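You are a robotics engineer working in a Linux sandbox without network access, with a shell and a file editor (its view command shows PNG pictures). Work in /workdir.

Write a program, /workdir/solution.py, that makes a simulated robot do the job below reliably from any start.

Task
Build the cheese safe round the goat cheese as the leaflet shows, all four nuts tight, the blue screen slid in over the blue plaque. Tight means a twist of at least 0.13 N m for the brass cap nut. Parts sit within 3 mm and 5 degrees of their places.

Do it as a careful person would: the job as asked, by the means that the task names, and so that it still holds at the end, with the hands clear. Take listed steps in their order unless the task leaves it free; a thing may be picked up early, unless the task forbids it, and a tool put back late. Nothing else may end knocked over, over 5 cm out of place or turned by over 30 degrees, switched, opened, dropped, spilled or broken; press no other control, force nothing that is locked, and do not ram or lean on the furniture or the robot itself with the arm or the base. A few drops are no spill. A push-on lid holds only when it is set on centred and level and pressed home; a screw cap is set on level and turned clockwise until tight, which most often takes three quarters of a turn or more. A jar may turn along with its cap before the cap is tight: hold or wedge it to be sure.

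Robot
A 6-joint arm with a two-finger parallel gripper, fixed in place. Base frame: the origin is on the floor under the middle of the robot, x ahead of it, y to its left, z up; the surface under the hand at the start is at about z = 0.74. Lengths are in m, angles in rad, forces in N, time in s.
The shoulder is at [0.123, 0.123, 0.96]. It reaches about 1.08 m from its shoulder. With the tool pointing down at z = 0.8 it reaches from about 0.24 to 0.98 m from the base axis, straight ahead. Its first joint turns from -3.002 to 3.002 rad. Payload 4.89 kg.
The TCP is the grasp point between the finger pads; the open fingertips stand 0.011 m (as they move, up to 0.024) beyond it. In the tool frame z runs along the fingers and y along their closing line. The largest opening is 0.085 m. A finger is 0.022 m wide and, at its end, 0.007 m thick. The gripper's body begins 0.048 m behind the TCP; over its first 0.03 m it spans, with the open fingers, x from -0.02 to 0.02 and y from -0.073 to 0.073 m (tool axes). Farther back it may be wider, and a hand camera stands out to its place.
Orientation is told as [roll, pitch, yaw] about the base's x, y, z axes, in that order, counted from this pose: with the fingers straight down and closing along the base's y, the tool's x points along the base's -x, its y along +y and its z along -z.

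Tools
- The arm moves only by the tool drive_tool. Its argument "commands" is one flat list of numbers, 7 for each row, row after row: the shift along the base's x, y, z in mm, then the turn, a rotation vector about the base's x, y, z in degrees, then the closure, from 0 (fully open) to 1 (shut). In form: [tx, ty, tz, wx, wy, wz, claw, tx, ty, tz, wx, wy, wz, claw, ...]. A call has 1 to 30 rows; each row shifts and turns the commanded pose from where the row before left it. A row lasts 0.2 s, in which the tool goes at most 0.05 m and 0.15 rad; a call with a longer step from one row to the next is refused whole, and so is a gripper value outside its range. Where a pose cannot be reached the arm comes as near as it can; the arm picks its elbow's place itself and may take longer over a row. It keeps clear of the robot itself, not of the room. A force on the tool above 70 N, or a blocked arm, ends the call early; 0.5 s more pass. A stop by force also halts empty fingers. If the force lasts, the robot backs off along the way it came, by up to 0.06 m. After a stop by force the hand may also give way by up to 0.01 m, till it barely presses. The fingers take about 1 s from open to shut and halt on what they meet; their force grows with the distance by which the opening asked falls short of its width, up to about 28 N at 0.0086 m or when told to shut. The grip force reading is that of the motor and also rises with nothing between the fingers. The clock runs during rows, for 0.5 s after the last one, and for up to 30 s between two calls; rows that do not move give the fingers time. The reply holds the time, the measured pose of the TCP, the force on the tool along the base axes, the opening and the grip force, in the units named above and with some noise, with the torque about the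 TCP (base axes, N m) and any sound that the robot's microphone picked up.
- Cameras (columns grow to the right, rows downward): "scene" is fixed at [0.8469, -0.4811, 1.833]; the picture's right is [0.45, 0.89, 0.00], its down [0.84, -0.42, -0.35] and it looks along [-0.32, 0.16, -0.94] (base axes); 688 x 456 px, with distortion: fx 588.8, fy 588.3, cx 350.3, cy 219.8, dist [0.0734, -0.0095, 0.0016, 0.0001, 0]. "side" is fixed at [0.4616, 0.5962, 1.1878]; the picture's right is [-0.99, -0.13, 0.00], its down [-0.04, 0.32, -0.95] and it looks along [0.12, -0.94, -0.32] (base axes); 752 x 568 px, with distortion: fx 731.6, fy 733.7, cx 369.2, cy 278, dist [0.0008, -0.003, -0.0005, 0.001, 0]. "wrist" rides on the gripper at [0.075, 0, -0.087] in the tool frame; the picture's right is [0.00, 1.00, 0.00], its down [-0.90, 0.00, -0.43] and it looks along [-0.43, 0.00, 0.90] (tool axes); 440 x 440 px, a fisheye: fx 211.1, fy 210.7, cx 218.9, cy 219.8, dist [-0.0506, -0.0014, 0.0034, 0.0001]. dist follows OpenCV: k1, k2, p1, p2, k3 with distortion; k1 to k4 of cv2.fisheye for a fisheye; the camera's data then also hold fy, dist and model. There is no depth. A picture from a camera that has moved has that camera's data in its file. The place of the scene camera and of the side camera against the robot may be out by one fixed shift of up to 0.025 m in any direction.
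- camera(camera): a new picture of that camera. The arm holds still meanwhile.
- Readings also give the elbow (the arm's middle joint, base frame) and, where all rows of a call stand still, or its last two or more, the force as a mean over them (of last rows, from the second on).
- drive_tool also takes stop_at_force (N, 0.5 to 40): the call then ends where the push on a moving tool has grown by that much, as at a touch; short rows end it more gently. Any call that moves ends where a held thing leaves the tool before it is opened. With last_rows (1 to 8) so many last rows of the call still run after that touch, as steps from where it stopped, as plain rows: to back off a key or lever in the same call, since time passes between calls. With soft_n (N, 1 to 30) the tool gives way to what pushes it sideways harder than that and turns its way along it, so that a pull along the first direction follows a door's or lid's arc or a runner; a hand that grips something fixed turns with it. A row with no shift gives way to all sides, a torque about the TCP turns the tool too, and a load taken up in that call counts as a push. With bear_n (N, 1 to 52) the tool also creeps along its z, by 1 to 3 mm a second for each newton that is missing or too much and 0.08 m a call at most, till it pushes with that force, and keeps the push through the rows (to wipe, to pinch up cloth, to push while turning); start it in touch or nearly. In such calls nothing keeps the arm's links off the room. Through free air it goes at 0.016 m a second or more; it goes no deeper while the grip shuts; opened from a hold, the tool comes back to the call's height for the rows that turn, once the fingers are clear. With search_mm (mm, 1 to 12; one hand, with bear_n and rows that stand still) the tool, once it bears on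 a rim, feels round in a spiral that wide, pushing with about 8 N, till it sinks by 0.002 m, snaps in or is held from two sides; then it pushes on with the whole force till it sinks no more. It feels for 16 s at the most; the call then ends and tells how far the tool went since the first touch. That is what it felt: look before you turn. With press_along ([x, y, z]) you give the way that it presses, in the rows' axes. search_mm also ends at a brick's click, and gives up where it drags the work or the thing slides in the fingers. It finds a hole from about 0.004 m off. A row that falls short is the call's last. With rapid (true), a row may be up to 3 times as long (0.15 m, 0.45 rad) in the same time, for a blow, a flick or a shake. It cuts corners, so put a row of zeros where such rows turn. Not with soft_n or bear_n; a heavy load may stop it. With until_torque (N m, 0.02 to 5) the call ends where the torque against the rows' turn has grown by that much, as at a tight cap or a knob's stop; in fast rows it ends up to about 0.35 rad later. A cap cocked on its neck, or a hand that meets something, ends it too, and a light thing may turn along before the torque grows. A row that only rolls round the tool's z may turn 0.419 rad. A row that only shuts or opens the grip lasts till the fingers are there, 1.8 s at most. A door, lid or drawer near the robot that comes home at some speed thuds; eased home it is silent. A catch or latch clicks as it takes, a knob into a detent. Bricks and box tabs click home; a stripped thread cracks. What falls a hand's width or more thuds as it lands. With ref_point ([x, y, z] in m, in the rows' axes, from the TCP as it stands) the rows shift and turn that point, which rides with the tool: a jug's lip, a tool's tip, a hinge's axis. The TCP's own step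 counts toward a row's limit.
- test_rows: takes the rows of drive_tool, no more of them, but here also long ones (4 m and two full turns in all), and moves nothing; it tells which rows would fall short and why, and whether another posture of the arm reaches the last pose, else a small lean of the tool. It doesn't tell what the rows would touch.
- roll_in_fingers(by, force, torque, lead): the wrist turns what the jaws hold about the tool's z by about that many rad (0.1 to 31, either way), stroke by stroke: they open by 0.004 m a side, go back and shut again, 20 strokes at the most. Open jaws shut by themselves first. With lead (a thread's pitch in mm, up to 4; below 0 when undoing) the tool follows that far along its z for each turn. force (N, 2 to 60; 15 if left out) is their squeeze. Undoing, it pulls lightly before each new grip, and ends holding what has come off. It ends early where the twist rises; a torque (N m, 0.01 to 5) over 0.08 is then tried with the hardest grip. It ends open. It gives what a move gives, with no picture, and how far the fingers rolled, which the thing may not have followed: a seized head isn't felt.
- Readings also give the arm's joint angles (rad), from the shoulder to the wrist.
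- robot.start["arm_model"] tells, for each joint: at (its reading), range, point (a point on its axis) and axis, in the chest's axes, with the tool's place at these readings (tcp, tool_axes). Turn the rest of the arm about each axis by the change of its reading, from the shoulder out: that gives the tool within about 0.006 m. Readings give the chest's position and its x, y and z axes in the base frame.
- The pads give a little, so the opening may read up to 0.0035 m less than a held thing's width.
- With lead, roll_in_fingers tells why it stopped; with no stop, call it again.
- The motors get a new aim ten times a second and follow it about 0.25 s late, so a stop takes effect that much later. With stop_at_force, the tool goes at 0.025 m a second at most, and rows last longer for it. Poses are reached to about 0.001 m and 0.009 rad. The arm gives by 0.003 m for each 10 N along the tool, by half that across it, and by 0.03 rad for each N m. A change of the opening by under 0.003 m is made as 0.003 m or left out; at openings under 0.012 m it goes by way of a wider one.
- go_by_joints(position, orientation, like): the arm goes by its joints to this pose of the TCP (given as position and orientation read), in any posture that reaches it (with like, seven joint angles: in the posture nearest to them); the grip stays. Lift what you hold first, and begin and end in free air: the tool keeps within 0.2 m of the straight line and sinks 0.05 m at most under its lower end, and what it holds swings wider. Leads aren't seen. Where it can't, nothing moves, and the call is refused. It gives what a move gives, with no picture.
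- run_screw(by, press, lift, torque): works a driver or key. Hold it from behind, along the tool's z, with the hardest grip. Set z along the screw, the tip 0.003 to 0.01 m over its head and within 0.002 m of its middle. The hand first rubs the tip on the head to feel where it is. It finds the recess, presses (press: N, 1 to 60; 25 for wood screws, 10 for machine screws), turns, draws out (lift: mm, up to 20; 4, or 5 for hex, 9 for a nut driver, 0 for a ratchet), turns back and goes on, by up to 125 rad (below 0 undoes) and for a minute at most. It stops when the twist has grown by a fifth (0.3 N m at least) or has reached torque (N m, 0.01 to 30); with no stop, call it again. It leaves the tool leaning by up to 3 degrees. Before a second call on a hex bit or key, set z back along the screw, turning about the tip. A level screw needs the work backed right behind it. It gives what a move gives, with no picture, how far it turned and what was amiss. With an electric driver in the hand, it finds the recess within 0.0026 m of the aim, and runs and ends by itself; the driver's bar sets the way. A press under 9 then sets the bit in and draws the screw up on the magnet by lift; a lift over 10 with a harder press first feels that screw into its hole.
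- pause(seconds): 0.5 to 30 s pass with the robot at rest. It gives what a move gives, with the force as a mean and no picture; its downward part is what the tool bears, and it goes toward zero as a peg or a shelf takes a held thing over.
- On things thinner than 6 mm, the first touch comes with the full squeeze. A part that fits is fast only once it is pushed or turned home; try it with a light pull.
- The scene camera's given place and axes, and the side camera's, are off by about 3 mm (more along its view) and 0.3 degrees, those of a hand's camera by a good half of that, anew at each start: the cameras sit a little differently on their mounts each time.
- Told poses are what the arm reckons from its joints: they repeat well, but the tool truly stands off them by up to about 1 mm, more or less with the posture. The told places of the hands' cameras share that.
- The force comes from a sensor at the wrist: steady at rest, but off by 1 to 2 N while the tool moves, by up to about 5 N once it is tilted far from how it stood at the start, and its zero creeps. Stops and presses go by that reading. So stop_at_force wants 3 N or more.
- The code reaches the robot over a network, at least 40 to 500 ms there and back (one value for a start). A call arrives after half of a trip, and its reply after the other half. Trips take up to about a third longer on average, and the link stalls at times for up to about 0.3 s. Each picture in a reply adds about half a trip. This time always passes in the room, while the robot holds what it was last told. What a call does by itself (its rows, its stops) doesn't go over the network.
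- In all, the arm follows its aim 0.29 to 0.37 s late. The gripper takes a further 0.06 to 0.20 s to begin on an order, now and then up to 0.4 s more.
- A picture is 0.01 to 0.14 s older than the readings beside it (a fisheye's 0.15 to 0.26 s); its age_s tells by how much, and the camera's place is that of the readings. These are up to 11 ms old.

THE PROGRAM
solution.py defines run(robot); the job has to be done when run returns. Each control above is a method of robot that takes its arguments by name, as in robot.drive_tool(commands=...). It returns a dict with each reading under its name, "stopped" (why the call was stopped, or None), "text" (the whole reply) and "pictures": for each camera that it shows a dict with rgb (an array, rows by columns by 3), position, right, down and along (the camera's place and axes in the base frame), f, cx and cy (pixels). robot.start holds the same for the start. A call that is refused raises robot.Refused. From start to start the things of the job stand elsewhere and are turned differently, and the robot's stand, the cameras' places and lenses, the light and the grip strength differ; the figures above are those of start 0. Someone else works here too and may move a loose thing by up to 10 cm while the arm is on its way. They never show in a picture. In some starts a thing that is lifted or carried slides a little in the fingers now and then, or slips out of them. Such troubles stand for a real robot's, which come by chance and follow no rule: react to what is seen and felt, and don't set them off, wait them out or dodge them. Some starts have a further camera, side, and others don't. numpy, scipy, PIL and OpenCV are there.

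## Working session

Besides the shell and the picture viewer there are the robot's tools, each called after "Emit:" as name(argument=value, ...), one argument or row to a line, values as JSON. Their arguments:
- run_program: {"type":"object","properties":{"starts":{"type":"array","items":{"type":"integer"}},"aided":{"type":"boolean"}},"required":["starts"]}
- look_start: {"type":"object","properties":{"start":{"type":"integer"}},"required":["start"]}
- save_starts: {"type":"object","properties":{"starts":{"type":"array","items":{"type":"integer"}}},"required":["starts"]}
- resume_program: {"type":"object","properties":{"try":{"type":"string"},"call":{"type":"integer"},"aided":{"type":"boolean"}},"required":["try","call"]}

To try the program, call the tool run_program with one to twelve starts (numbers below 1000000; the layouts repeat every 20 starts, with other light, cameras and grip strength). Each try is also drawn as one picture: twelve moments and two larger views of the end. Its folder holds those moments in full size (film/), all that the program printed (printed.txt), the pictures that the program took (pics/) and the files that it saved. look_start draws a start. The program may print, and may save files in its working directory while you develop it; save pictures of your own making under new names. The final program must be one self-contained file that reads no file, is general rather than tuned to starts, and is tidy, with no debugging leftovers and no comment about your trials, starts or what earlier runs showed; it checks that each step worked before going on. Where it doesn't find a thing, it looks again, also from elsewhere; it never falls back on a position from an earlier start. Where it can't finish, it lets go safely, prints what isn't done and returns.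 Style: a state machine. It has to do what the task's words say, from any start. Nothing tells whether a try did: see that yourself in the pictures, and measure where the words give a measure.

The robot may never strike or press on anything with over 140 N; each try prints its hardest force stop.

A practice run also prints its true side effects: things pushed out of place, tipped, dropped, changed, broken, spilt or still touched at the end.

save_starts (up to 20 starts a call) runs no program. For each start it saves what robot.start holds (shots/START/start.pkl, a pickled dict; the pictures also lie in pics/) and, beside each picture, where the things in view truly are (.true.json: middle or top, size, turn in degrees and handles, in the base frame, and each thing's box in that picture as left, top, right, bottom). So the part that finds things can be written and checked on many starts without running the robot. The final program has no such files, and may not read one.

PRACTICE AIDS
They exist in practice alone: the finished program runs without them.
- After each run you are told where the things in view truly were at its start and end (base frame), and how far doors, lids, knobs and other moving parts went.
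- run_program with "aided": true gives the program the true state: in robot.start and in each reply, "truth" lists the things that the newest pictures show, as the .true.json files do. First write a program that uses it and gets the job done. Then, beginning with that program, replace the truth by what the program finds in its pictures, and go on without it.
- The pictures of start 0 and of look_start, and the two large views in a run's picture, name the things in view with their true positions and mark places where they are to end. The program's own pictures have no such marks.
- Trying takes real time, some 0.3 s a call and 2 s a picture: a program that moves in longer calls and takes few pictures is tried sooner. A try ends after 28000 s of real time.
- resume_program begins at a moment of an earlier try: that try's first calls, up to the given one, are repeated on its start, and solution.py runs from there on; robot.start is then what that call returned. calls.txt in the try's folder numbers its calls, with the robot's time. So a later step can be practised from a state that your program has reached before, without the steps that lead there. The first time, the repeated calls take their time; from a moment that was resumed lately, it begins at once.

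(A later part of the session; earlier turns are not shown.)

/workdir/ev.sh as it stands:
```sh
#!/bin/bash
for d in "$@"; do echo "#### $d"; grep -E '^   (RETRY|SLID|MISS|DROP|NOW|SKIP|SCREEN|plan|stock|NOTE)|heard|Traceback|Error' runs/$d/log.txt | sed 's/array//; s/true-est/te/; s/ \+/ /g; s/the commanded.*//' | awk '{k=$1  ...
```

Emit:
resume_program(
  try="020_start4",
  call=262,
  aided=true,
)

```text
start 4: the program ran to its end; ended at 644 s after 27 calls; force stops 1, the hardest at 70 N; side effects: none; picture: runs/021_start4/film.png
truly, at the start (base frame, m): cheese safe base middle [0.428, -0.361, 0.817], turned 47.0 degrees; grooved post middle [0.532, -0.243, 0.802], turned -144.0 degrees; grooved post middle [0.867, -0.093, 0.802], turned 104.0 degrees; grooved post middle [0.709, -0.386, 0.802], turned -96.0 degrees; grooved post middle [0.549, -0.501, 0.802], turned -4.0 degrees; fly screen middle [0.598, -0.168, 0.805], turned -36.0 degrees; fly screen middle [0.62, -0.137, 0.805], turned -36.0 degrees; fly screen middle [0.642, -0.106, 0.805], turned -36.0 degrees; blue sliding screen middle [0.665, -0.075, 0.824], turned -36.0 degrees; slotted roof board middle [0.201, -0.518, 0.758], turned -137.0 degrees; dry goat cheese middle [0.272, -0.695, 0.756], turned -97.0 degrees; brass cap nut middle [0.389, -0.535, 0.751], turned 19.0 degrees; brass cap nut middle [0.478, -0.525, 0.751], turned -46.0 degrees; brass cap nut middle [0.489, -0.601, 0.751], turned 146.0 degrees; brass cap nut middle [0.098, -0.755, 0.751], turned 131.0 degrees; screen holder middle [0.631, -0.122, 0.756], turned -126.0 degrees
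truly, at the end (base frame, m): cheese safe base middle [0.428, -0.361, 0.817], turned 47.0 degrees; grooved post middle [0.424, -0.248, 0.816], turned -133.0 degrees; grooved post middle [0.432, -0.474, 0.816], turned 47.0 degrees; grooved post middle [0.315, -0.366, 0.816], turned -42.0 degrees; grooved post middle [0.541, -0.357, 0.816], turned 137.0 degrees; fly screen middle [0.482, -0.302, 0.818], turned -43.0 degrees; fly screen middle [0.374, -0.42, 0.818], turned -43.0 degrees; fly screen middle [0.668, -0.29, 0.743], turned 32.0 degrees; blue sliding screen middle [0.665, -0.075, 0.824], turned -36.0 degrees; slotted roof board middle [0.201, -0.518, 0.758], turned -137.0 degrees; dry goat cheese middle [0.429, -0.362, 0.774], turned -65.0 degrees; brass cap nut middle [0.389, -0.535, 0.751], turned 19.0 degrees; brass cap nut middle [0.478, -0.525, 0.751], turned -46.0 degrees; brass cap nut middle [0.489, -0.601, 0.751], turned 146.0 degrees; brass cap nut middle [0.098, -0.755, 0.751], turned 131.0 degrees; screen holder middle [0.631, -0.122, 0.756], turned -126.0 degrees
```

```bash
cd /workdir && ./ev.sh 021_start4 | tail -40; echo ----; tail -60 runs/021_start4/log.txt | cut -c1-260; echo; cat x3.py
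```

```text
#### 021_start4
----
== CHOOSE:fly screen call 262 t 589
  #263 drive 6 z 963.4 F [0.8, -0.5, 0.5] w 18.9 0.2 stops so far: 1, the hardest at 70 N
NOTE {'name': 'fly screen', 'centre': [0.668, -0.29, 0.743], 'size': [0.137, 0.006, 0.119], 'yaw': 32.0, 'tilt': 90, 'foot_top_z': [0.74, 0.746]}
  #265 drive 19 z 784.2 F [-0.8, 0.6, 0.0] w 0.0 34.8 stops so far: 1, the hardest at 70 N
  #267 drive 30 3 z 769.5 F [1.1, -0.2, 0.5] w 0.0 34.5 stops so far: 1, the hardest at 70 N | stopped in row 18: touch
NOTE touch 0 0 7.026529472631049
  #268 drive 2 z 783.9 F [-0.2, 0.1, 0.4] w 0.0 34.3 stops so far: 1, the hardest at 70 N
  #269 drive 2 z 783.2 F [0.0, 0.3, -0.4] w 0.0 34.8 stops so far: 1, the hardest at 70 N
  #270 drive 30 3 z 769.4 F [0.2, 0.0, 0.5] w 0.0 34.7 stops so far: 1, the hardest at 70 N | stopped in row 17: touch
NOTE touch 0 -40 6.92652947263106
  #271 drive 2 z 783.6 F [-0.8, 0.0, -1.0] w 0.0 34.1 stops so far: 1, the hardest at 70 N
  #272 drive 2 z 784.1 F [-0.5, -0.3, 0.0] w 0.0 34.8 stops so far: 1, the hardest at 70 N
  #273 drive 30 3 z 769.5 F [0.8, -0.3, 0.6] w 0.0 34.9 stops so far: 1, the hardest at 70 N | stopped in row 18: touch
NOTE touch 0 -55 7.026529472631049
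  #274 drive 2 z 783.6 F [-0.1, -0.2, -0.1] w 0.0 34.3 stops so far: 1, the hardest at 70 N
  #275 drive 2 z 783.6 F [-0.6, -0.1, 0.0] w 0.0 34.8 stops so far: 1, the hardest at 70 N
  #276 drive 30 3 z 763.8 F [0.3, -0.3, 1.0] w 0.0 35.1 stops so far: 1, the hardest at 70 N | stopped in row 24: touch
NOTE touch 0 -80 1.3265294726311216
  #277 drive 2 z 783.7 F [0.2, 0.1, -0.4] w 0.0 34.4 stops so far: 1, the hardest at 70 N
  #278 drive 3 z 783.7 F [0.36, 0.17, -0.27] w 28.1 0.0 stops so far: 1, the hardest at 70 N
  #279 drive 2 z 798.1 F [-0.2, -0.7, 0.1] w 28.1 0.0 stops so far: 1, the hardest at 70 N
  #281 drive 30 3 z 769.4 F [0.6, 0.1, 1.5] w 28.1 0.0 stops so far: 1, the hardest at 70 N
  #282 drive 10 3 z 769.3 F [0.8, -0.1, 1.2] w 28.1 0.1 stops so far: 1, the hardest at 70 N | stopped in row 3: touch
NOTE touch 7.074056117614691
  #283 drive 2 z 770.1 F [0.7, -0.7, 0.3] w 28.1 0.0 stops so far: 1, the hardest at 70 N
  #284 drive 3 z 770.2 F [0.7, -0.49, 0.49] w 0.0 34.4 stops so far: 1, the hardest at 70 N
  #286 drive 10 z 780.4 F [-0.3, 0.0, -0.2] w 0.0 34.2 stops so far: 1, the hardest at 70 N
NOTE {'name': 'fly screen', 'centre': [0.668, -0.29, 0.743], 'size': [0.137, 0.006, 0.119], 'yaw': 32.0, 'tilt': 90, 'foot_top_z': [0.74, 0.746]}
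  #288 drive 13 z 820.0 F [0.2, -0.5, -0.5] w 0.0 34.0 stops so far: 1, the hardest at 70 N
NOTE {'name': 'fly screen', 'centre': [0.668, -0.29, 0.743], 'size': [0.137, 0.006, 0.119], 'yaw': 32.0, 'tilt': 90, 'foot_top_z': [0.74, 0.746]}

class X(DevJob):
    def choose(s):
        arm=s.arm; R=arm.robot
        s.look_down(np.array([0.668,-0.29,0]),0.225)
        x=[x for x in R.truth if x['name']=='fly screen' and x['tilt']>80][0]; R.log('NOTE',x)
        c=level(*x['centre'][:2],s.floor,x['yaw']*DEG)
        arm.set_opening(0)
        for px,py in ((0,0),(0,-40),(0,-55),(0,-80)):
            t=c@tool_down((px*MM,py*MM,0.045),0)
            if px==0 and py==0: s.travel(t); s.look()
            else: arm.move(t)
            arm.creep(shifted(t,UP*-0.03),3,1*MM); R.log('NOTE touch',px,py,(arm.told[2,3]-fingertip(0)-s.floor)*1000); arm.move(t)
        arm.grip(0.028); t=c@tool_down((0,-52*MM,0.06),0); arm.move(t); s.look()
        arm.creep(shifted(t,UP*-0.04),3,1*MM); R.log('NOTE touch',(arm.told[2,3]-fingertip(0.028)-s.floor)*1000)
        arm.move(shifted(arm.aim,UP*0.0012)); arm.grip(0); s.look()
        arm.rise(0.01,0.002); s.look(); R.log('NOTE',[x for x in R.truth if x['name']=='fly screen'][-1])
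        arm.rise(0.04,0.005); s.look(); R.log('NOTE',[x for x in R.truth if x['name']=='fly screen'][-1])
        return State.END
DevJob=X
```

```bash
cd /workdir && wc -l src/* && cat src/10_geometry.py src/20_parts.py
```

```text
  176 src/10_geometry.py
   67 src/20_parts.py
  332 src/30_vision.py
  221 src/40_detect.py
  214 src/50_arm.py
  125 src/60_kinds.py
  517 src/70_job.py
 1652 total
import enum
import functools
import itertools

import cv2
import numpy as np
from scipy import ndimage
from scipy.spatial import ConvexHull
from scipy.spatial.transform import Rotation

MM = 0.001
DEG = np.pi / 180
QUARTER = np.pi / 2
UP = np.array([0.0, 0.0, 1.0])


# ---------------------------------------------------------------- rigid poses (4 x 4)

def pose(place=(0, 0, 0), turn=(0, 0, 0)):
    """The pose with this origin and this rotation vector."""
    matrix = np.eye(4)
    matrix[:3, :3] = cv2.Rodrigues(np.array(turn, float))[0]
    matrix[:3, 3] = place
    return matrix


def level(x, y, z, yaw=0.0):
    return pose((x, y, z), (0, 0, yaw))


def inverse(matrix):
    result = np.eye(4)
    result[:3, :3] = matrix[:3, :3].T
    result[:3, 3] = -matrix[:3, :3].T @ matrix[:3, 3]
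    return result


def carry(matrix, points):
    return np.asarray(points, float) @ matrix[:3, :3].T + matrix[:3, 3]


def shifted(matrix, by):
    return pose(by) @ matrix


def turn_of(matrix):
    return Rotation.from_matrix(matrix[:3, :3]).as_rotvec()


def yaw_of(matrix):
    """The heading of a pose's y axis less a quarter turn; holds for the tool pointing down too."""
    return np.arctan2(-matrix[0, 1], matrix[1, 1])


def tilt_of(matrix):
    return np.arccos(np.clip(matrix[2, 2], -1, 1))


def wrap(angle, period=2 * np.pi):
    return (angle + period / 2) % period - period / 2


def bearing(place):
    return np.arctan2(place[1], place[0])


def heading(angle):
    return np.array([np.cos(angle), np.sin(angle), 0.0])


def unit(vectors):
    return vectors / (np.linalg.norm(vectors, axis=-1, keepdims=True) + 1e-12)


def apart(a, b):
    """The distance of two poses in plan view."""
    return np.linalg.norm(a[:2, 3] - b[:2, 3])


DOWN = pose(turn=(0, np.pi, 0))


def tool_down(place, yaw):
    return level(*place, yaw) @ DOWN


# ---------------------------------------------------------------- shapes

class Solid:
    """A convex body: its bounding planes and its edges."""

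    def __init__(self, points):
        self.points = np.asarray(points, float)
        hull = ConvexHull(self.points)
        self.planes, face = np.unique(np.round(hull.equations, 7) + 0.0, axis=0, return_inverse=True)
        face = face.ravel()
        ends, sides = [], []
        for i, j in itertools.product(range(len(face)), range(3)):
            other = hull.neighbors[i, j]
            if other > i and face[i] != face[other]:
                ends.append(self.points[np.delete(hull.simplices[i], j)])
                sides.append((face[i], face[other]))
        self.ends, self.sides = np.array(ends), np.array(sides)

    def outline(self, eye):
        """The edges that bound the body as seen from the eye."""
        front = self.planes[:, :3] @ eye + self.planes[:, 3] > 0
        return self.ends[front[self.sides[:, 0]] != front[self.sides[:, 1]]]

    def hides(self, eye, points, grow=0.0):
        """Which of the lines from the eye to these points pass through the body."""
        start = self.planes[:, :3] @ eye + self.planes[:, 3] - grow
        slope = (points - eye) @ self.planes[:, :3].T
        cut = -start / np.where(np.abs(slope) < 1e-12, 1e-12, slope)
        enter = np.where(slope < 0, cut, 0).max(axis=1)
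        leave = np.where(slope >= 0, cut, 1).min(axis=1)
        return enter < np.minimum(leave, 1)

    def distance(self, points):
        """A lower bound of the points' distances from the body, negative inside."""
        return (points @ self.planes[:, :3].T + self.planes[:, 3]).max(axis=1)


def box(xs, ys, zs):
    """A box between these limits, in mm."""
    return Solid(np.array(list(itertools.product(xs, ys, zs))) * MM)


def turned(*rings, corners=16):
    """A body of revolution from (radius, height) pairs, in mm."""
    angles = np.arange(corners) * 2 * np.pi / corners
    return Solid(np.array([(r * np.cos(a), r * np.sin(a), z) for r, z in rings for a in angles]) * MM)


def polygon(corners, z, contrast):
    """Edges round a level patch whose corners run anticlockwise, in mm."""
    points = np.array([(x, y, z) for x, y in corners]) * MM
    return [(a, b, contrast) for a, b in zip(points, np.roll(points, -1, axis=0))]


def rectangle(x, y, half_x, half_y, z, contrast):
    signs = ((-1, -1), (1, -1), (1, 1), (-1, 1))
    return polygon([(x + i * half_x, y + j * half_y) for i, j in signs], z, contrast)


def circle(x, y, radius, z, contrast):
    angles = np.arange(12) * np.pi / 6
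    return polygon(zip(x + 1.03 * radius * np.cos(angles), y + 1.03 * radius * np.sin(angles)), z, contrast)


class Shape:
    """Convex bodies, the contrast of their outline, and further edges on their top faces."""

    def __init__(self, solids, contrast=None, marks=()):
        self.solids, self.contrast, self.marks = solids, contrast, list(marks)
        self.points = np.vstack([solid.points for solid in solids])
        self.middle = (self.points.min(axis=0) + self.points.max(axis=0)) / 2
        self.radius = np.linalg.norm(self.points - self.middle, axis=1).max()

    def wire(self):
        """Points along all edges."""
        return np.vstack([np.linspace(a, b, int(np.linalg.norm(b - a) / (7 * MM)) + 2) for solid in self.solids for a, b in solid.ends])


def gap(thing, others, enough=0.03):
    """The least distance from a (shape, pose) to any of the others, as far as it is under enough."""
    least = enough
    for other in others:
        if np.linalg.norm(carry(thing[1], thing[0].middle) - carry(other[1], other[0].middle)) < thing[0].radius + other[0].radius + least:
            for (shape, where), (against, there) in ((thing, other), (other, thing)):
                points = carry(inverse(there) @ where, shape.wire)
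                points = points[np.linalg.norm(points - against.middle, axis=1) < against.radius + enough]
                if len(points):
                    least = min(least, *(solid.distance(points).min() for solid in against.solids))
    return least

# ---------------------------------------------------------------- the kit (mm, each part from the middle of its underside)

TABLE = 0.74
PITCH = 80
CORNERS = ((-1, -1), (1, -1), (1, 1), (-1, 1))
RACK_SLOTS = (-57, -19, 19, 57)

BOARD = box((-104, 104), (-104, 104), (0, 18))
RODS = [box((i * PITCH - 2.5, i * PITCH + 2.5), (j * PITCH - 2.5, j * PITCH + 2.5), (18, 154)) for i, j in CORNERS]
BASE = Shape([BOARD], 'wood', rectangle(0, 0, 50.1, 50.1, 19, 'straw'))
BASE_WITH_RODS = Shape([BOARD] + RODS)

POST_TOP = ((-15, -15), (15, -15), (15, -4), (10.5, -4), (10.5, 4), (15, 4),
            (15, 15), (4, 15), (4, 10.5), (-4, 10.5), (-4, 15), (-15, 15))
POST_BODY = [box((-15, 15), (-15, 15), (0, 124))]
POST_BLANK = Shape(POST_BODY, 'wood', circle(0, 0, 3.4, 124, 'dark') + rectangle(0, 0, 15, 15, 124, 'any'))
POST = Shape(POST_BODY, 'wood', circle(0, 0, 3.4, 124, 'dark') * 2 + polygon(POST_TOP, 124, 'any'))

PANE = box((-68.5, 68.5), (-3, 3), (0, 119))
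TAB = box((-24, 24), (-3, 3), (119, 158))
FLY_SCREEN = Shape([PANE], None, rectangle(0, 0, 68.5, 3, 119, 'wood'))
BLUE_SCREEN = Shape([PANE, TAB], None, rectangle(0, 0, 68.5, 3, 119, 'blue') + rectangle(0, 0, 14, 3, 158, 'blue')[::2])
RACK = Shape([box((-80, 80), (-75, 75), (0, 32))], 'dark')

HANDLE = Solid([(i * x * MM, j * 9 * MM, z * MM) for i, j in CORNERS for x, z in ((38, 8), (33, 31), (28, 35))])
ROOF_SLOT = rectangle(0, -PITCH, 69.5, 4, 8, 'dark')
ROOF = Shape([box((-102, 102), (-102, 102), (0, 8)), HANDLE], 'wood', ROOF_SLOT)

NUT = Shape([turned((9.2, 0), (9.2, 18), (5, 20.4), (1, 21))], 'brass')
CHEESE = Shape([turned((24, 0), (26.5, 4), (26.5, 29), (24, 32.5))], 'any')
LEAFLET = Shape([Solid([(x * MM, y * MM, z * MM) for x in (-212, 212) for y, z in ((-96, 0), (97, 0), (92, 266))])])


# ---------------------------------------------------------------- the hand (tool frame)

MOUNT = pose((0.0751, 0, -0.0872)) @ pose(turn=(0, -0.445, 0)) @ pose(turn=(0, 0, QUARTER))
WIDEST = 0.085


def fingertip(opening):
    """How far the fingertips stand beyond the TCP at this opening."""
    return -0.033 + np.sqrt(0.057 ** 2 - (opening / 2 - 0.006) ** 2)


def gripper_shape(opening):
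    return gripper_of(round(opening / MM))


@functools.cache
def gripper_of(millimetres):
    half, tip = millimetres / 2, fingertip(millimetres * MM) / MM

    def plate(side, half_x, outline):
        return Solid([(x * MM, side * y * MM, z * MM) for y, z in outline for x in (-half_x, half_x)])

    solids = [box((-20, 20), (-40, 40), (-100, -46))]
    for side in (-1, 1):
        solids += [
            plate(side, 11, [(half, tip), (half + 7, tip), (half + 13, tip - 7), (half + 13, tip - 42), (half, tip - 42)]),
            plate(side, 19.5, [(half + 1, tip - 38), (half + 13, tip - 38), (19, -70), (6, -70)]),
            plate(side, 14, [(half + 13, tip - 42), (half + 28, tip - 43), (61 + half / 3.5, -62 - half / 3),
                             (61 + half / 3.5, -95), (30, -95)])]
    return Shape(solids)


WRIST = Shape([turned((39, -98), (45, -240), corners=10), box((-55, -30), (-17, 17), (-125, -80)), box((38, 97), (-14, 14), (-125, -81))])
```

```bash
cd /workdir && cat src/30_vision.py
```

```text
# ---------------------------------------------------------------- pictures

CONTRASTS = {
    'dark': (-0.33, -0.33, -0.33),
    'wood': (1.0, 0.0, -1.0),
    'straw': (-0.5, 1.0, -0.5),
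    'brass': (0.6, 0.4, -1.0),
    'blue': (-1.0, 0.0, 1.0),
    'any': (0.0, 0.0, 0.0),
}


def within(values, low, high, soft):
    return np.clip(0.5 + np.minimum(values - low, high - values) / soft, 0, 1)


# Surfaces by brightness (the table's is 1) and the logarithms of red over green and green over blue.
SURFACES = {
    'light': lambda light, a, b: light,
    'table': lambda light, a, b: within(a, -0.05, 0.045, 0.03) * within(b, -0.06, 0.04, 0.03) * within(light, 0.45, 9, 0.1),
    'straw': lambda light, a, b: within(a, 0.03, 0.17, 0.04) * within(b, 0.31, 0.56, 0.06) * within(light, 0.5, 9, 0.1),
    'wood': lambda light, a, b: within(a, 0.09, 0.5, 0.05) * within(b - a, -0.06, 0.26, 0.08) * within(b, 0.14, 9, 0.06),
    'oak': lambda light, a, b: within(a, 0.185, 0.5, 0.05) * within(b - a, -0.03, 0.26, 0.08) * within(light, 0.25, 9, 0.1),
    'pine': lambda light, a, b: within(a, 0.09, 0.21, 0.04) * within(b - a, 0.01, 0.2, 0.06) * within(light, 0.55, 9, 0.15),
    'brass': lambda light, a, b: within(a, 0.05, 0.4, 0.05) * within(b - a, 0.4, 9, 0.16) * within(light, 0.25, 9, 0.1),
    'blue': lambda light, a, b: within(a + b, -9, -0.22, 0.15) * within(light, 0.08, 9, 0.04),
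    'dark': lambda light, a, b: within(light, -9, 0.45, 0.15),
    'rind': lambda light, a, b: within(a, -0.01, 0.07, 0.03) * within(b, 0.035, 0.16, 0.03) * within(light, 0.6, 9, 0.1),
    'print': lambda light, a, b: np.maximum(within(a + b, 0.12, 9, 0.08), within(light, -9, 0.5, 0.1)),
}


def camera_of(picture):
    axes = np.array([picture['right'], picture['down'], picture['along']], float).T
    return pose(picture['position'], Rotation.from_matrix(axes).as_rotvec())


class View:
    """A picture with its camera. A hand picture also knows the tool's pose and the fingers' opening."""

    def __init__(self, picture, tool=None, opening=None, mount=MOUNT, white=None):
        self.lens = np.array([picture['f'], picture.get('fy', picture['f'])])
        self.middle = np.array([picture['cx'], picture['cy']])
        self.dist = np.zeros(5)
        self.dist[:len(picture.get('dist', ()))] = picture.get('dist', ())
        self.fisheye = picture.get('model') == 'fisheye'
        self.tool, self.maps = tool, {}
        self.camera = camera_of(picture) if tool is None else tool @ mount
        self.screens = [] if tool is None else [(gripper_shape(opening), tool)]
        raw = np.asarray(picture['rgb'], np.float32)
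        self.white, brightness = table_white(raw, white)
        self.rgb = raw / (self.white * brightness).astype(np.float32)
        self.size = np.array(raw.shape[1::-1])

    @property
    def eye(self):
        return self.camera[:3, 3]

    def pixels(self, local):
        """The pixels of points given in the camera's frame."""
        k = self.dist
        if self.fisheye:
            radius = np.hypot(local[..., 0], local[..., 1]) + 1e-12
            angle = np.arctan2(radius, local[..., 2])
            square = np.minimum(angle, 1.6) ** 2
            gain = angle / radius * (1 + square * (k[0] + square * (k[1] + square * (k[2] + square * k[3]))))
            return local[..., :2] * gain[..., None] * self.lens + self.middle
        x, y = (np.clip(local[..., i] / np.maximum(local[..., 2], 1e-6), -1.5, 1.5) for i in (0, 1))
        square = x * x + y * y
        gain = 1 + square * (k[0] + square * (k[1] + square * k[4]))
        flat = np.stack([x * gain + 2 * k[2] * x * y + k[3] * (square + 2 * x * x),
                         y * gain + 2 * k[3] * x * y + k[2] * (square + 2 * y * y)], axis=-1)
        return flat * self.lens + self.middle

    def project(self, points):
        return self.pixels(carry(inverse(self.camera), points))

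    def framed(self, pixels, margin=4):
        if self.fisheye:
            return np.linalg.norm(pixels - (self.size - 1) / 2, axis=-1) < self.size[0] / 2 - margin
        return np.all((pixels > margin) & (pixels < self.size - 1 - margin), axis=-1)

    def sees(self, points, others=(), grow=1.5 * MM):
        """Which points lie in the picture and are hidden neither by the hand nor by these (shape, pose)."""
        flat = np.reshape(points, (-1, 3))
        seen = self.framed(self.project(flat))
        for shape, where in self.screens + list(others):
            back = inverse(where)
            eye, local = carry(back, self.eye), carry(back, flat[seen])
            hidden = np.zeros(len(local), bool)
            for solid in shape.solids:
                hidden |= solid.hides(eye, local, grow)
            seen[np.flatnonzero(seen)[hidden]] = False
        return seen.reshape(np.shape(points)[:-1])

    def colours(self, points):
        return sample(self.rgb, self.project(points))

    def clear(self):
        """The pixels that show the room, not the hand or what it holds."""
        grid = np.dstack(np.meshgrid(np.arange(self.size[0]), np.arange(self.size[1])))
        mask = self.framed(grid).astype(np.uint8)
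        shares = np.linspace(0, 1, 7)[:, None, None]
        for shape, where in self.screens:
            for solid in shape.solids:
                points = solid.ends[:, 0] * shares + solid.ends[:, 1] * (1 - shares)
                pixels = self.project(carry(where, points.reshape(-1, 3)))
                cv2.fillConvexPoly(mask, cv2.convexHull(pixels.astype(np.int32)), 0)
        return cv2.erode(mask, np.ones((7, 7), np.uint8)).astype(np.float32)

    def creases(self):
        """For four directions, how near each pixel is to an edge across that direction; 0 on the hand."""
        smooth = cv2.GaussianBlur(np.log(self.rgb + 0.08), (0, 0), 0.8)
        down, right = np.gradient(smooth, axis=(0, 1))
        slopes = [np.linalg.norm(right * np.cos(angle) + down * np.sin(angle), axis=2) for angle in np.arange(4) * np.pi / 4]
        return [cv2.GaussianBlur((np.tanh(slope / 0.1) - 0.35).astype(np.float32) * self.clear, (0, 0), 1.0) for slope in slopes]

    def map_of(self, kind):
        """For each pixel, how much it looks like this kind of surface, from 0 to 1."""
        if kind not in self.maps:
            red, green, blue = np.moveaxis(cv2.GaussianBlur(self.rgb, (0, 0), 0.7) + 0.02, 2, 0)
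            self.maps[kind] = SURFACES[kind]((red + green + blue) / 3, np.log(red / green), np.log(green / blue))
        return self.maps[kind]


def sample(image, pixels, how=cv2.INTER_LINEAR):
    flat = np.reshape(pixels, (-1, 2)).astype(np.float32)
    count = len(flat)
    grid = np.pad(flat, ((0, 1024 - count % 1024), (0, 0))).reshape(-1, 1024, 2)
    values = cv2.remap(image, grid[..., 0], grid[..., 1], how, borderMode=cv2.BORDER_REPLICATE)
    return values.reshape((-1,) + image.shape[2:])[:count].reshape(np.shape(pixels)[:-1] + image.shape[2:])


def table_white(raw, white=None):
    """The colour cast and the brightness of the pale table top in a picture."""
    pixels = cv2.blur(raw, (5, 5))[::3, ::3].reshape(-1, 3) + 1.0
    shade = pixels / (1.0 if white is None else white)
    pale = (shade.max(axis=1) - shade.min(axis=1) < 0.2 * shade.max(axis=1)) & (shade.mean(axis=1) > 70)
    if pale.sum() < 50:
        return (np.ones(3) if white is None else white), 170.0
    pixels = pixels[pale]
    bright = pixels[pixels.mean(axis=1) >= np.percentile(pixels.mean(axis=1), 50)]
    if white is None:
        white = np.median(bright / bright.mean(axis=1, keepdims=True), axis=0)
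    return white, np.median(bright.mean(axis=1))


# ---------------------------------------------------------------- fitting shapes to edges

class Edges:
    """Points along the edges of a shape that a view should show, in the shape's frame."""

    def __init__(self, view, shape, where, others=(), spacing=2.5, hidden_too=False):
        self.view = view
        eye = carry(inverse(where), view.eye)
        lines = [(a, b, contrast, np.cross(UP, b - a), False) for a, b, contrast in shape.marks if eye[2] > a[2]]
        for solid in shape.solids if shape.contrast else ():
            middle = solid.points.mean(axis=0)
            for a, b in solid.outline(eye):
                across = np.cross(b - a, a - eye)
                lines.append((a, b, shape.contrast, across * np.sign(across @ (middle - a)), True))
        rows = []
        for a, b, contrast, inward, is_outline in lines:
            length = np.linalg.norm(np.diff(view.project(carry(where, [a, b])), axis=0))
            count = int(np.clip(length / spacing + 0.5, 1, 60))
            trim = min(0.4, 1.5 / max(length, 1e-6)) if count > 2 else 0.0
            for share in trim + (1 - 2 * trim) * (np.arange(count) + 0.5) / count:
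                rows.append([*(a + share * (b - a)), *unit(b - a), *unit(inward), *CONTRASTS[contrast], is_outline])
        rows = np.array(rows).reshape(-1, 13)
        points, inward, is_outline = rows[:, :3], rows[:, 6:9], rows[:, 12:] > 0
        keep = view.sees(carry(where, points), others) | hidden_too
        outside = points - inward * 0.3 * MM
        probe = np.where(is_outline, eye + 3 * (outside - eye), points + UP * 0.3 * MM)
        for solid in shape.solids:
            keep &= ~solid.hides(eye, probe)
        rows = rows[keep]
        self.points, self.along, self.inward, self.contrast = rows[:, :3], rows[:, 3:6], rows[:, 6:9], rows[:, 9:12]

    def lay(self, local):
        """The points' pixels and inward normals, with the shape at this pose in the camera's frame."""
        stack = np.array([self.points, self.points + self.along * 1e-4, self.points + self.inward * 1e-4])
        pixels, ahead, within = self.view.pixels(carry(local, stack))
        normals = unit((ahead - pixels)[:, ::-1] * (-1, 1))
        return pixels, normals * np.sign(np.sum(normals * (within - pixels), axis=1, keepdims=True))

    def steps(self, pixels, normals, offsets):
        """How strongly the picture steps the expected way at these offsets along the normals."""
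        sideways = np.array([-1.0, 0.0, 1.0])[:, None, None, None] * (normals[:, ::-1] * (-1, 1))[:, None]
        places = pixels[:, None] + offsets[:, None] * normals[:, None] + sideways
        half = 0.75 * normals[:, None]
        change = (sample(self.view.rgb, places + half, cv2.INTER_CUBIC)
                  - sample(self.view.rgb, places - half, cv2.INTER_CUBIC)).mean(axis=0)
        signed = np.einsum('noc,nc->no', change, self.contrast)
        return np.where(self.contrast.any(axis=1)[:, None], signed, np.linalg.norm(change, axis=2) * 0.6)

    def match(self, local, reach):
        """The nearest strong edge to each point: its pixel, the normal and a weight."""
        pixels, normals = self.lay(local)
        offsets = np.arange(-reach - 0.5, reach + 0.75, 0.5)
        steps = self.steps(pixels, normals, offsets)
        inner = steps[:, 1:-1]
        peaks = (inner >= steps[:, :-2]) & (inner > steps[:, 2:])
        ranking = np.where(peaks, inner, 0) * np.exp(-0.5 * (offsets[1:-1] / reach) ** 2)
        best, rows = ranking.argmax(axis=1) + 1, np.arange(len(pixels))
        before, top, after = steps[rows, best - 1], steps[rows, best], steps[rows, best + 1]
        fine = np.clip(0.5 * (before - after) / np.minimum(before - 2 * top + after, -1e-6), -0.5, 0.5)
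        weights = np.clip((top - 0.015) / 0.05, 0, 1) * (ranking.max(axis=1) > 0)
        return pixels + (offsets[best] + 0.5 * fine)[:, None] * normals, normals, weights

    def score(self, local):
        """The mean evidence for the edges with the shape at this pose."""
        pixels, normals = self.lay(local)
        steps = self.steps(pixels, normals, np.array([-1.0, 0.0, 1.0])).max(axis=1)
        return np.mean(np.clip(steps / 0.12, -0.3, 1))


def adjust(edge_sets, locals_of, spreads, reaches=(5, 3, 2, 1.5), start=None):
    """Fits parameters to edges.

    locals_of(values) gives each set's pose in its camera's frame; the values are drawn to zero as
    far as their spreads allow. Returns the values and the share of edge points that were met.
    """
    spreads = np.asarray(spreads, float)
    values = np.zeros(len(spreads)) if start is None else np.array(start, float)
    if sum(len(edges.points) for edges in edge_sets) < 6:
        return values, 0.0
    for reach in reaches:
        matches = [edges.match(local, reach) if len(edges.points) else None
                   for edges, local in zip(edge_sets, locals_of(values))]
        weights = np.concatenate([match[2] for match in matches if match])

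        def misses(trial):
            return np.concatenate([np.sum((edges.view.pixels(carry(local, edges.points)) - match[0]) * match[1], axis=1)
                                   for edges, local, match in zip(edge_sets, locals_of(trial), matches) if match])

        errors = misses(values)
        slopes = np.array([(misses(values + step) - errors) / 1e-5 for step in np.eye(len(values)) * 1e-5]).T
        change = np.zeros(len(values))
        for scale in (0.6 * reach, 0.4 * reach, 0.3 * reach, 0.3 * reach):
            trust = weights / (1 + ((errors + slopes @ change) / scale) ** 2) ** 2
            change = -np.linalg.solve(slopes.T @ (slopes * trust[:, None]) + np.diag(spreads ** -2),
                                      slopes.T @ (errors * trust) + values * spreads ** -2)
        values = values + change
    return values, np.mean((weights > 0.2) & (np.abs(misses(values)) < 1.0))


ON_TABLE = (20 * MM, 20 * MM, 1e-6, 1e-6, 1e-6, 0.3)


def fit(views, shape, where, spreads=ON_TABLE, others=(), reaches=(5, 3, 2)):
    """Refines a pose by shifts along and turns about its own axes. Returns it with the share of edges met."""
    values = None

    def moved(trial):
        return where @ pose(trial[:3], trial[3:])

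    for stage in (reaches, (1.5, 1.5)):
        now = where if values is None else moved(values)
        edge_sets = [Edges(view, shape, now, others) for view in views]
        values, share = adjust(edge_sets, lambda trial: [inverse(view.camera) @ moved(trial) for view in views],
                               spreads, stage, values)
    return moved(values), share


def calibrate(views, base):
    """The hand camera's pose on the tool and the base's pose, from views of it with the hand turned different ways."""
    def poses_of(values):
        return MOUNT @ pose(values[:3], values[3:6]), base @ level(*values[6:])

    spreads = [2 * MM] * 3 + [0.003] * 3 + [0.02, 0.02, 1.5 * MM, 0.2]
    values = np.zeros(len(spreads))
    for reaches in ((6, 4, 3), (2, 1.5, 1.5)):
        mount, where = poses_of(values)
        for view in views:
            view.camera = view.tool @ mount
        values, share = adjust([Edges(view, BASE, where) for view in views],
                               lambda trial: [inverse(view.tool @ poses_of(trial)[0]) @ poses_of(trial)[1] for view in views],
                               spreads, reaches, values)
    return *poses_of(values), share


STILL = (0.3 * MM, 0.2 * MM, 0.5 * MM, 0.002, 0.002, 0.002)
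LOOSE = (3 * MM, 0.3 * MM, 5 * MM, 0.02, 0.05, 0.005)


def fit_held(view, shape, held):
    """A held thing's pose in the tool's frame, given where it was last, and whether it has slid since."""
    still, evidence = settle_held(view, shape, held, STILL)
    moved, better = search_held(view, shape, held)
    return (moved, True) if better > evidence + 0.1 else (still, False)


def slid(held, values):
    return pose(values[:3], values[3:]) @ held


def settle_held(view, shape, held, spreads):
    """Refines a held thing's pose in the tool's frame. Returns it with the evidence for its edges."""
    local = inverse(view.camera) @ view.tool
    edges = Edges(view, shape, view.tool @ held)
    if len(edges.points) < 6:
        return held, 0.0
    values, _ = adjust([edges], lambda trial: [local @ slid(held, trial)], spreads, (2.5, 1.5, 1.5))
    return slid(held, values), edges.score(local @ slid(held, values))


def search_held(view, shape, held):
    """Where a held thing has slid to. Returns its pose in the tool's frame with the evidence for its edges."""
    local = inverse(view.camera) @ view.tool
    edges = Edges(view, shape, view.tool @ held, spacing=4, hidden_too=True)
    normals = edges.lay(local @ held)[1]
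    directions = np.round(np.arctan2(normals[:, 1], normals[:, 0]) / (np.pi / 4)).astype(int) % 4
    points = carry(held, edges.points)

    def scores(trials):
        moved = np.einsum('tij,pj->tpi', Rotation.from_rotvec(trials[:, 3:]).as_matrix(), points) + trials[:, None, :3]
        pixels = view.pixels(carry(local, moved))
        return sum(sample(view.creases[k], pixels[:, directions == k]).sum(axis=1) for k in np.unique(directions))

    random = np.random.default_rng(0)
    spreads = np.array([5 * MM, 0.2 * MM, 0, 0.02, 0.08, 0.003])
    trials = random.normal(size=(5000, 6)) * spreads
    trials[:, 2] = random.uniform(-8 * MM, 32 * MM, len(trials))
    spreads[2] = 6 * MM
    for shrink in (0.25, 0.12, 0.06):
        best = trials[np.argsort(-scores(trials))[:60]]
        trials = np.vstack([best, np.repeat(best, 25, axis=0) + random.normal(size=(1500, 6)) * spreads * shrink])
    best = trials[np.argsort(-scores(trials))[[0, 5, 20]]]
    return max((settle_held(view, shape, slid(held, values), LOOSE) for values in best), key=lambda pair: pair[1])
```

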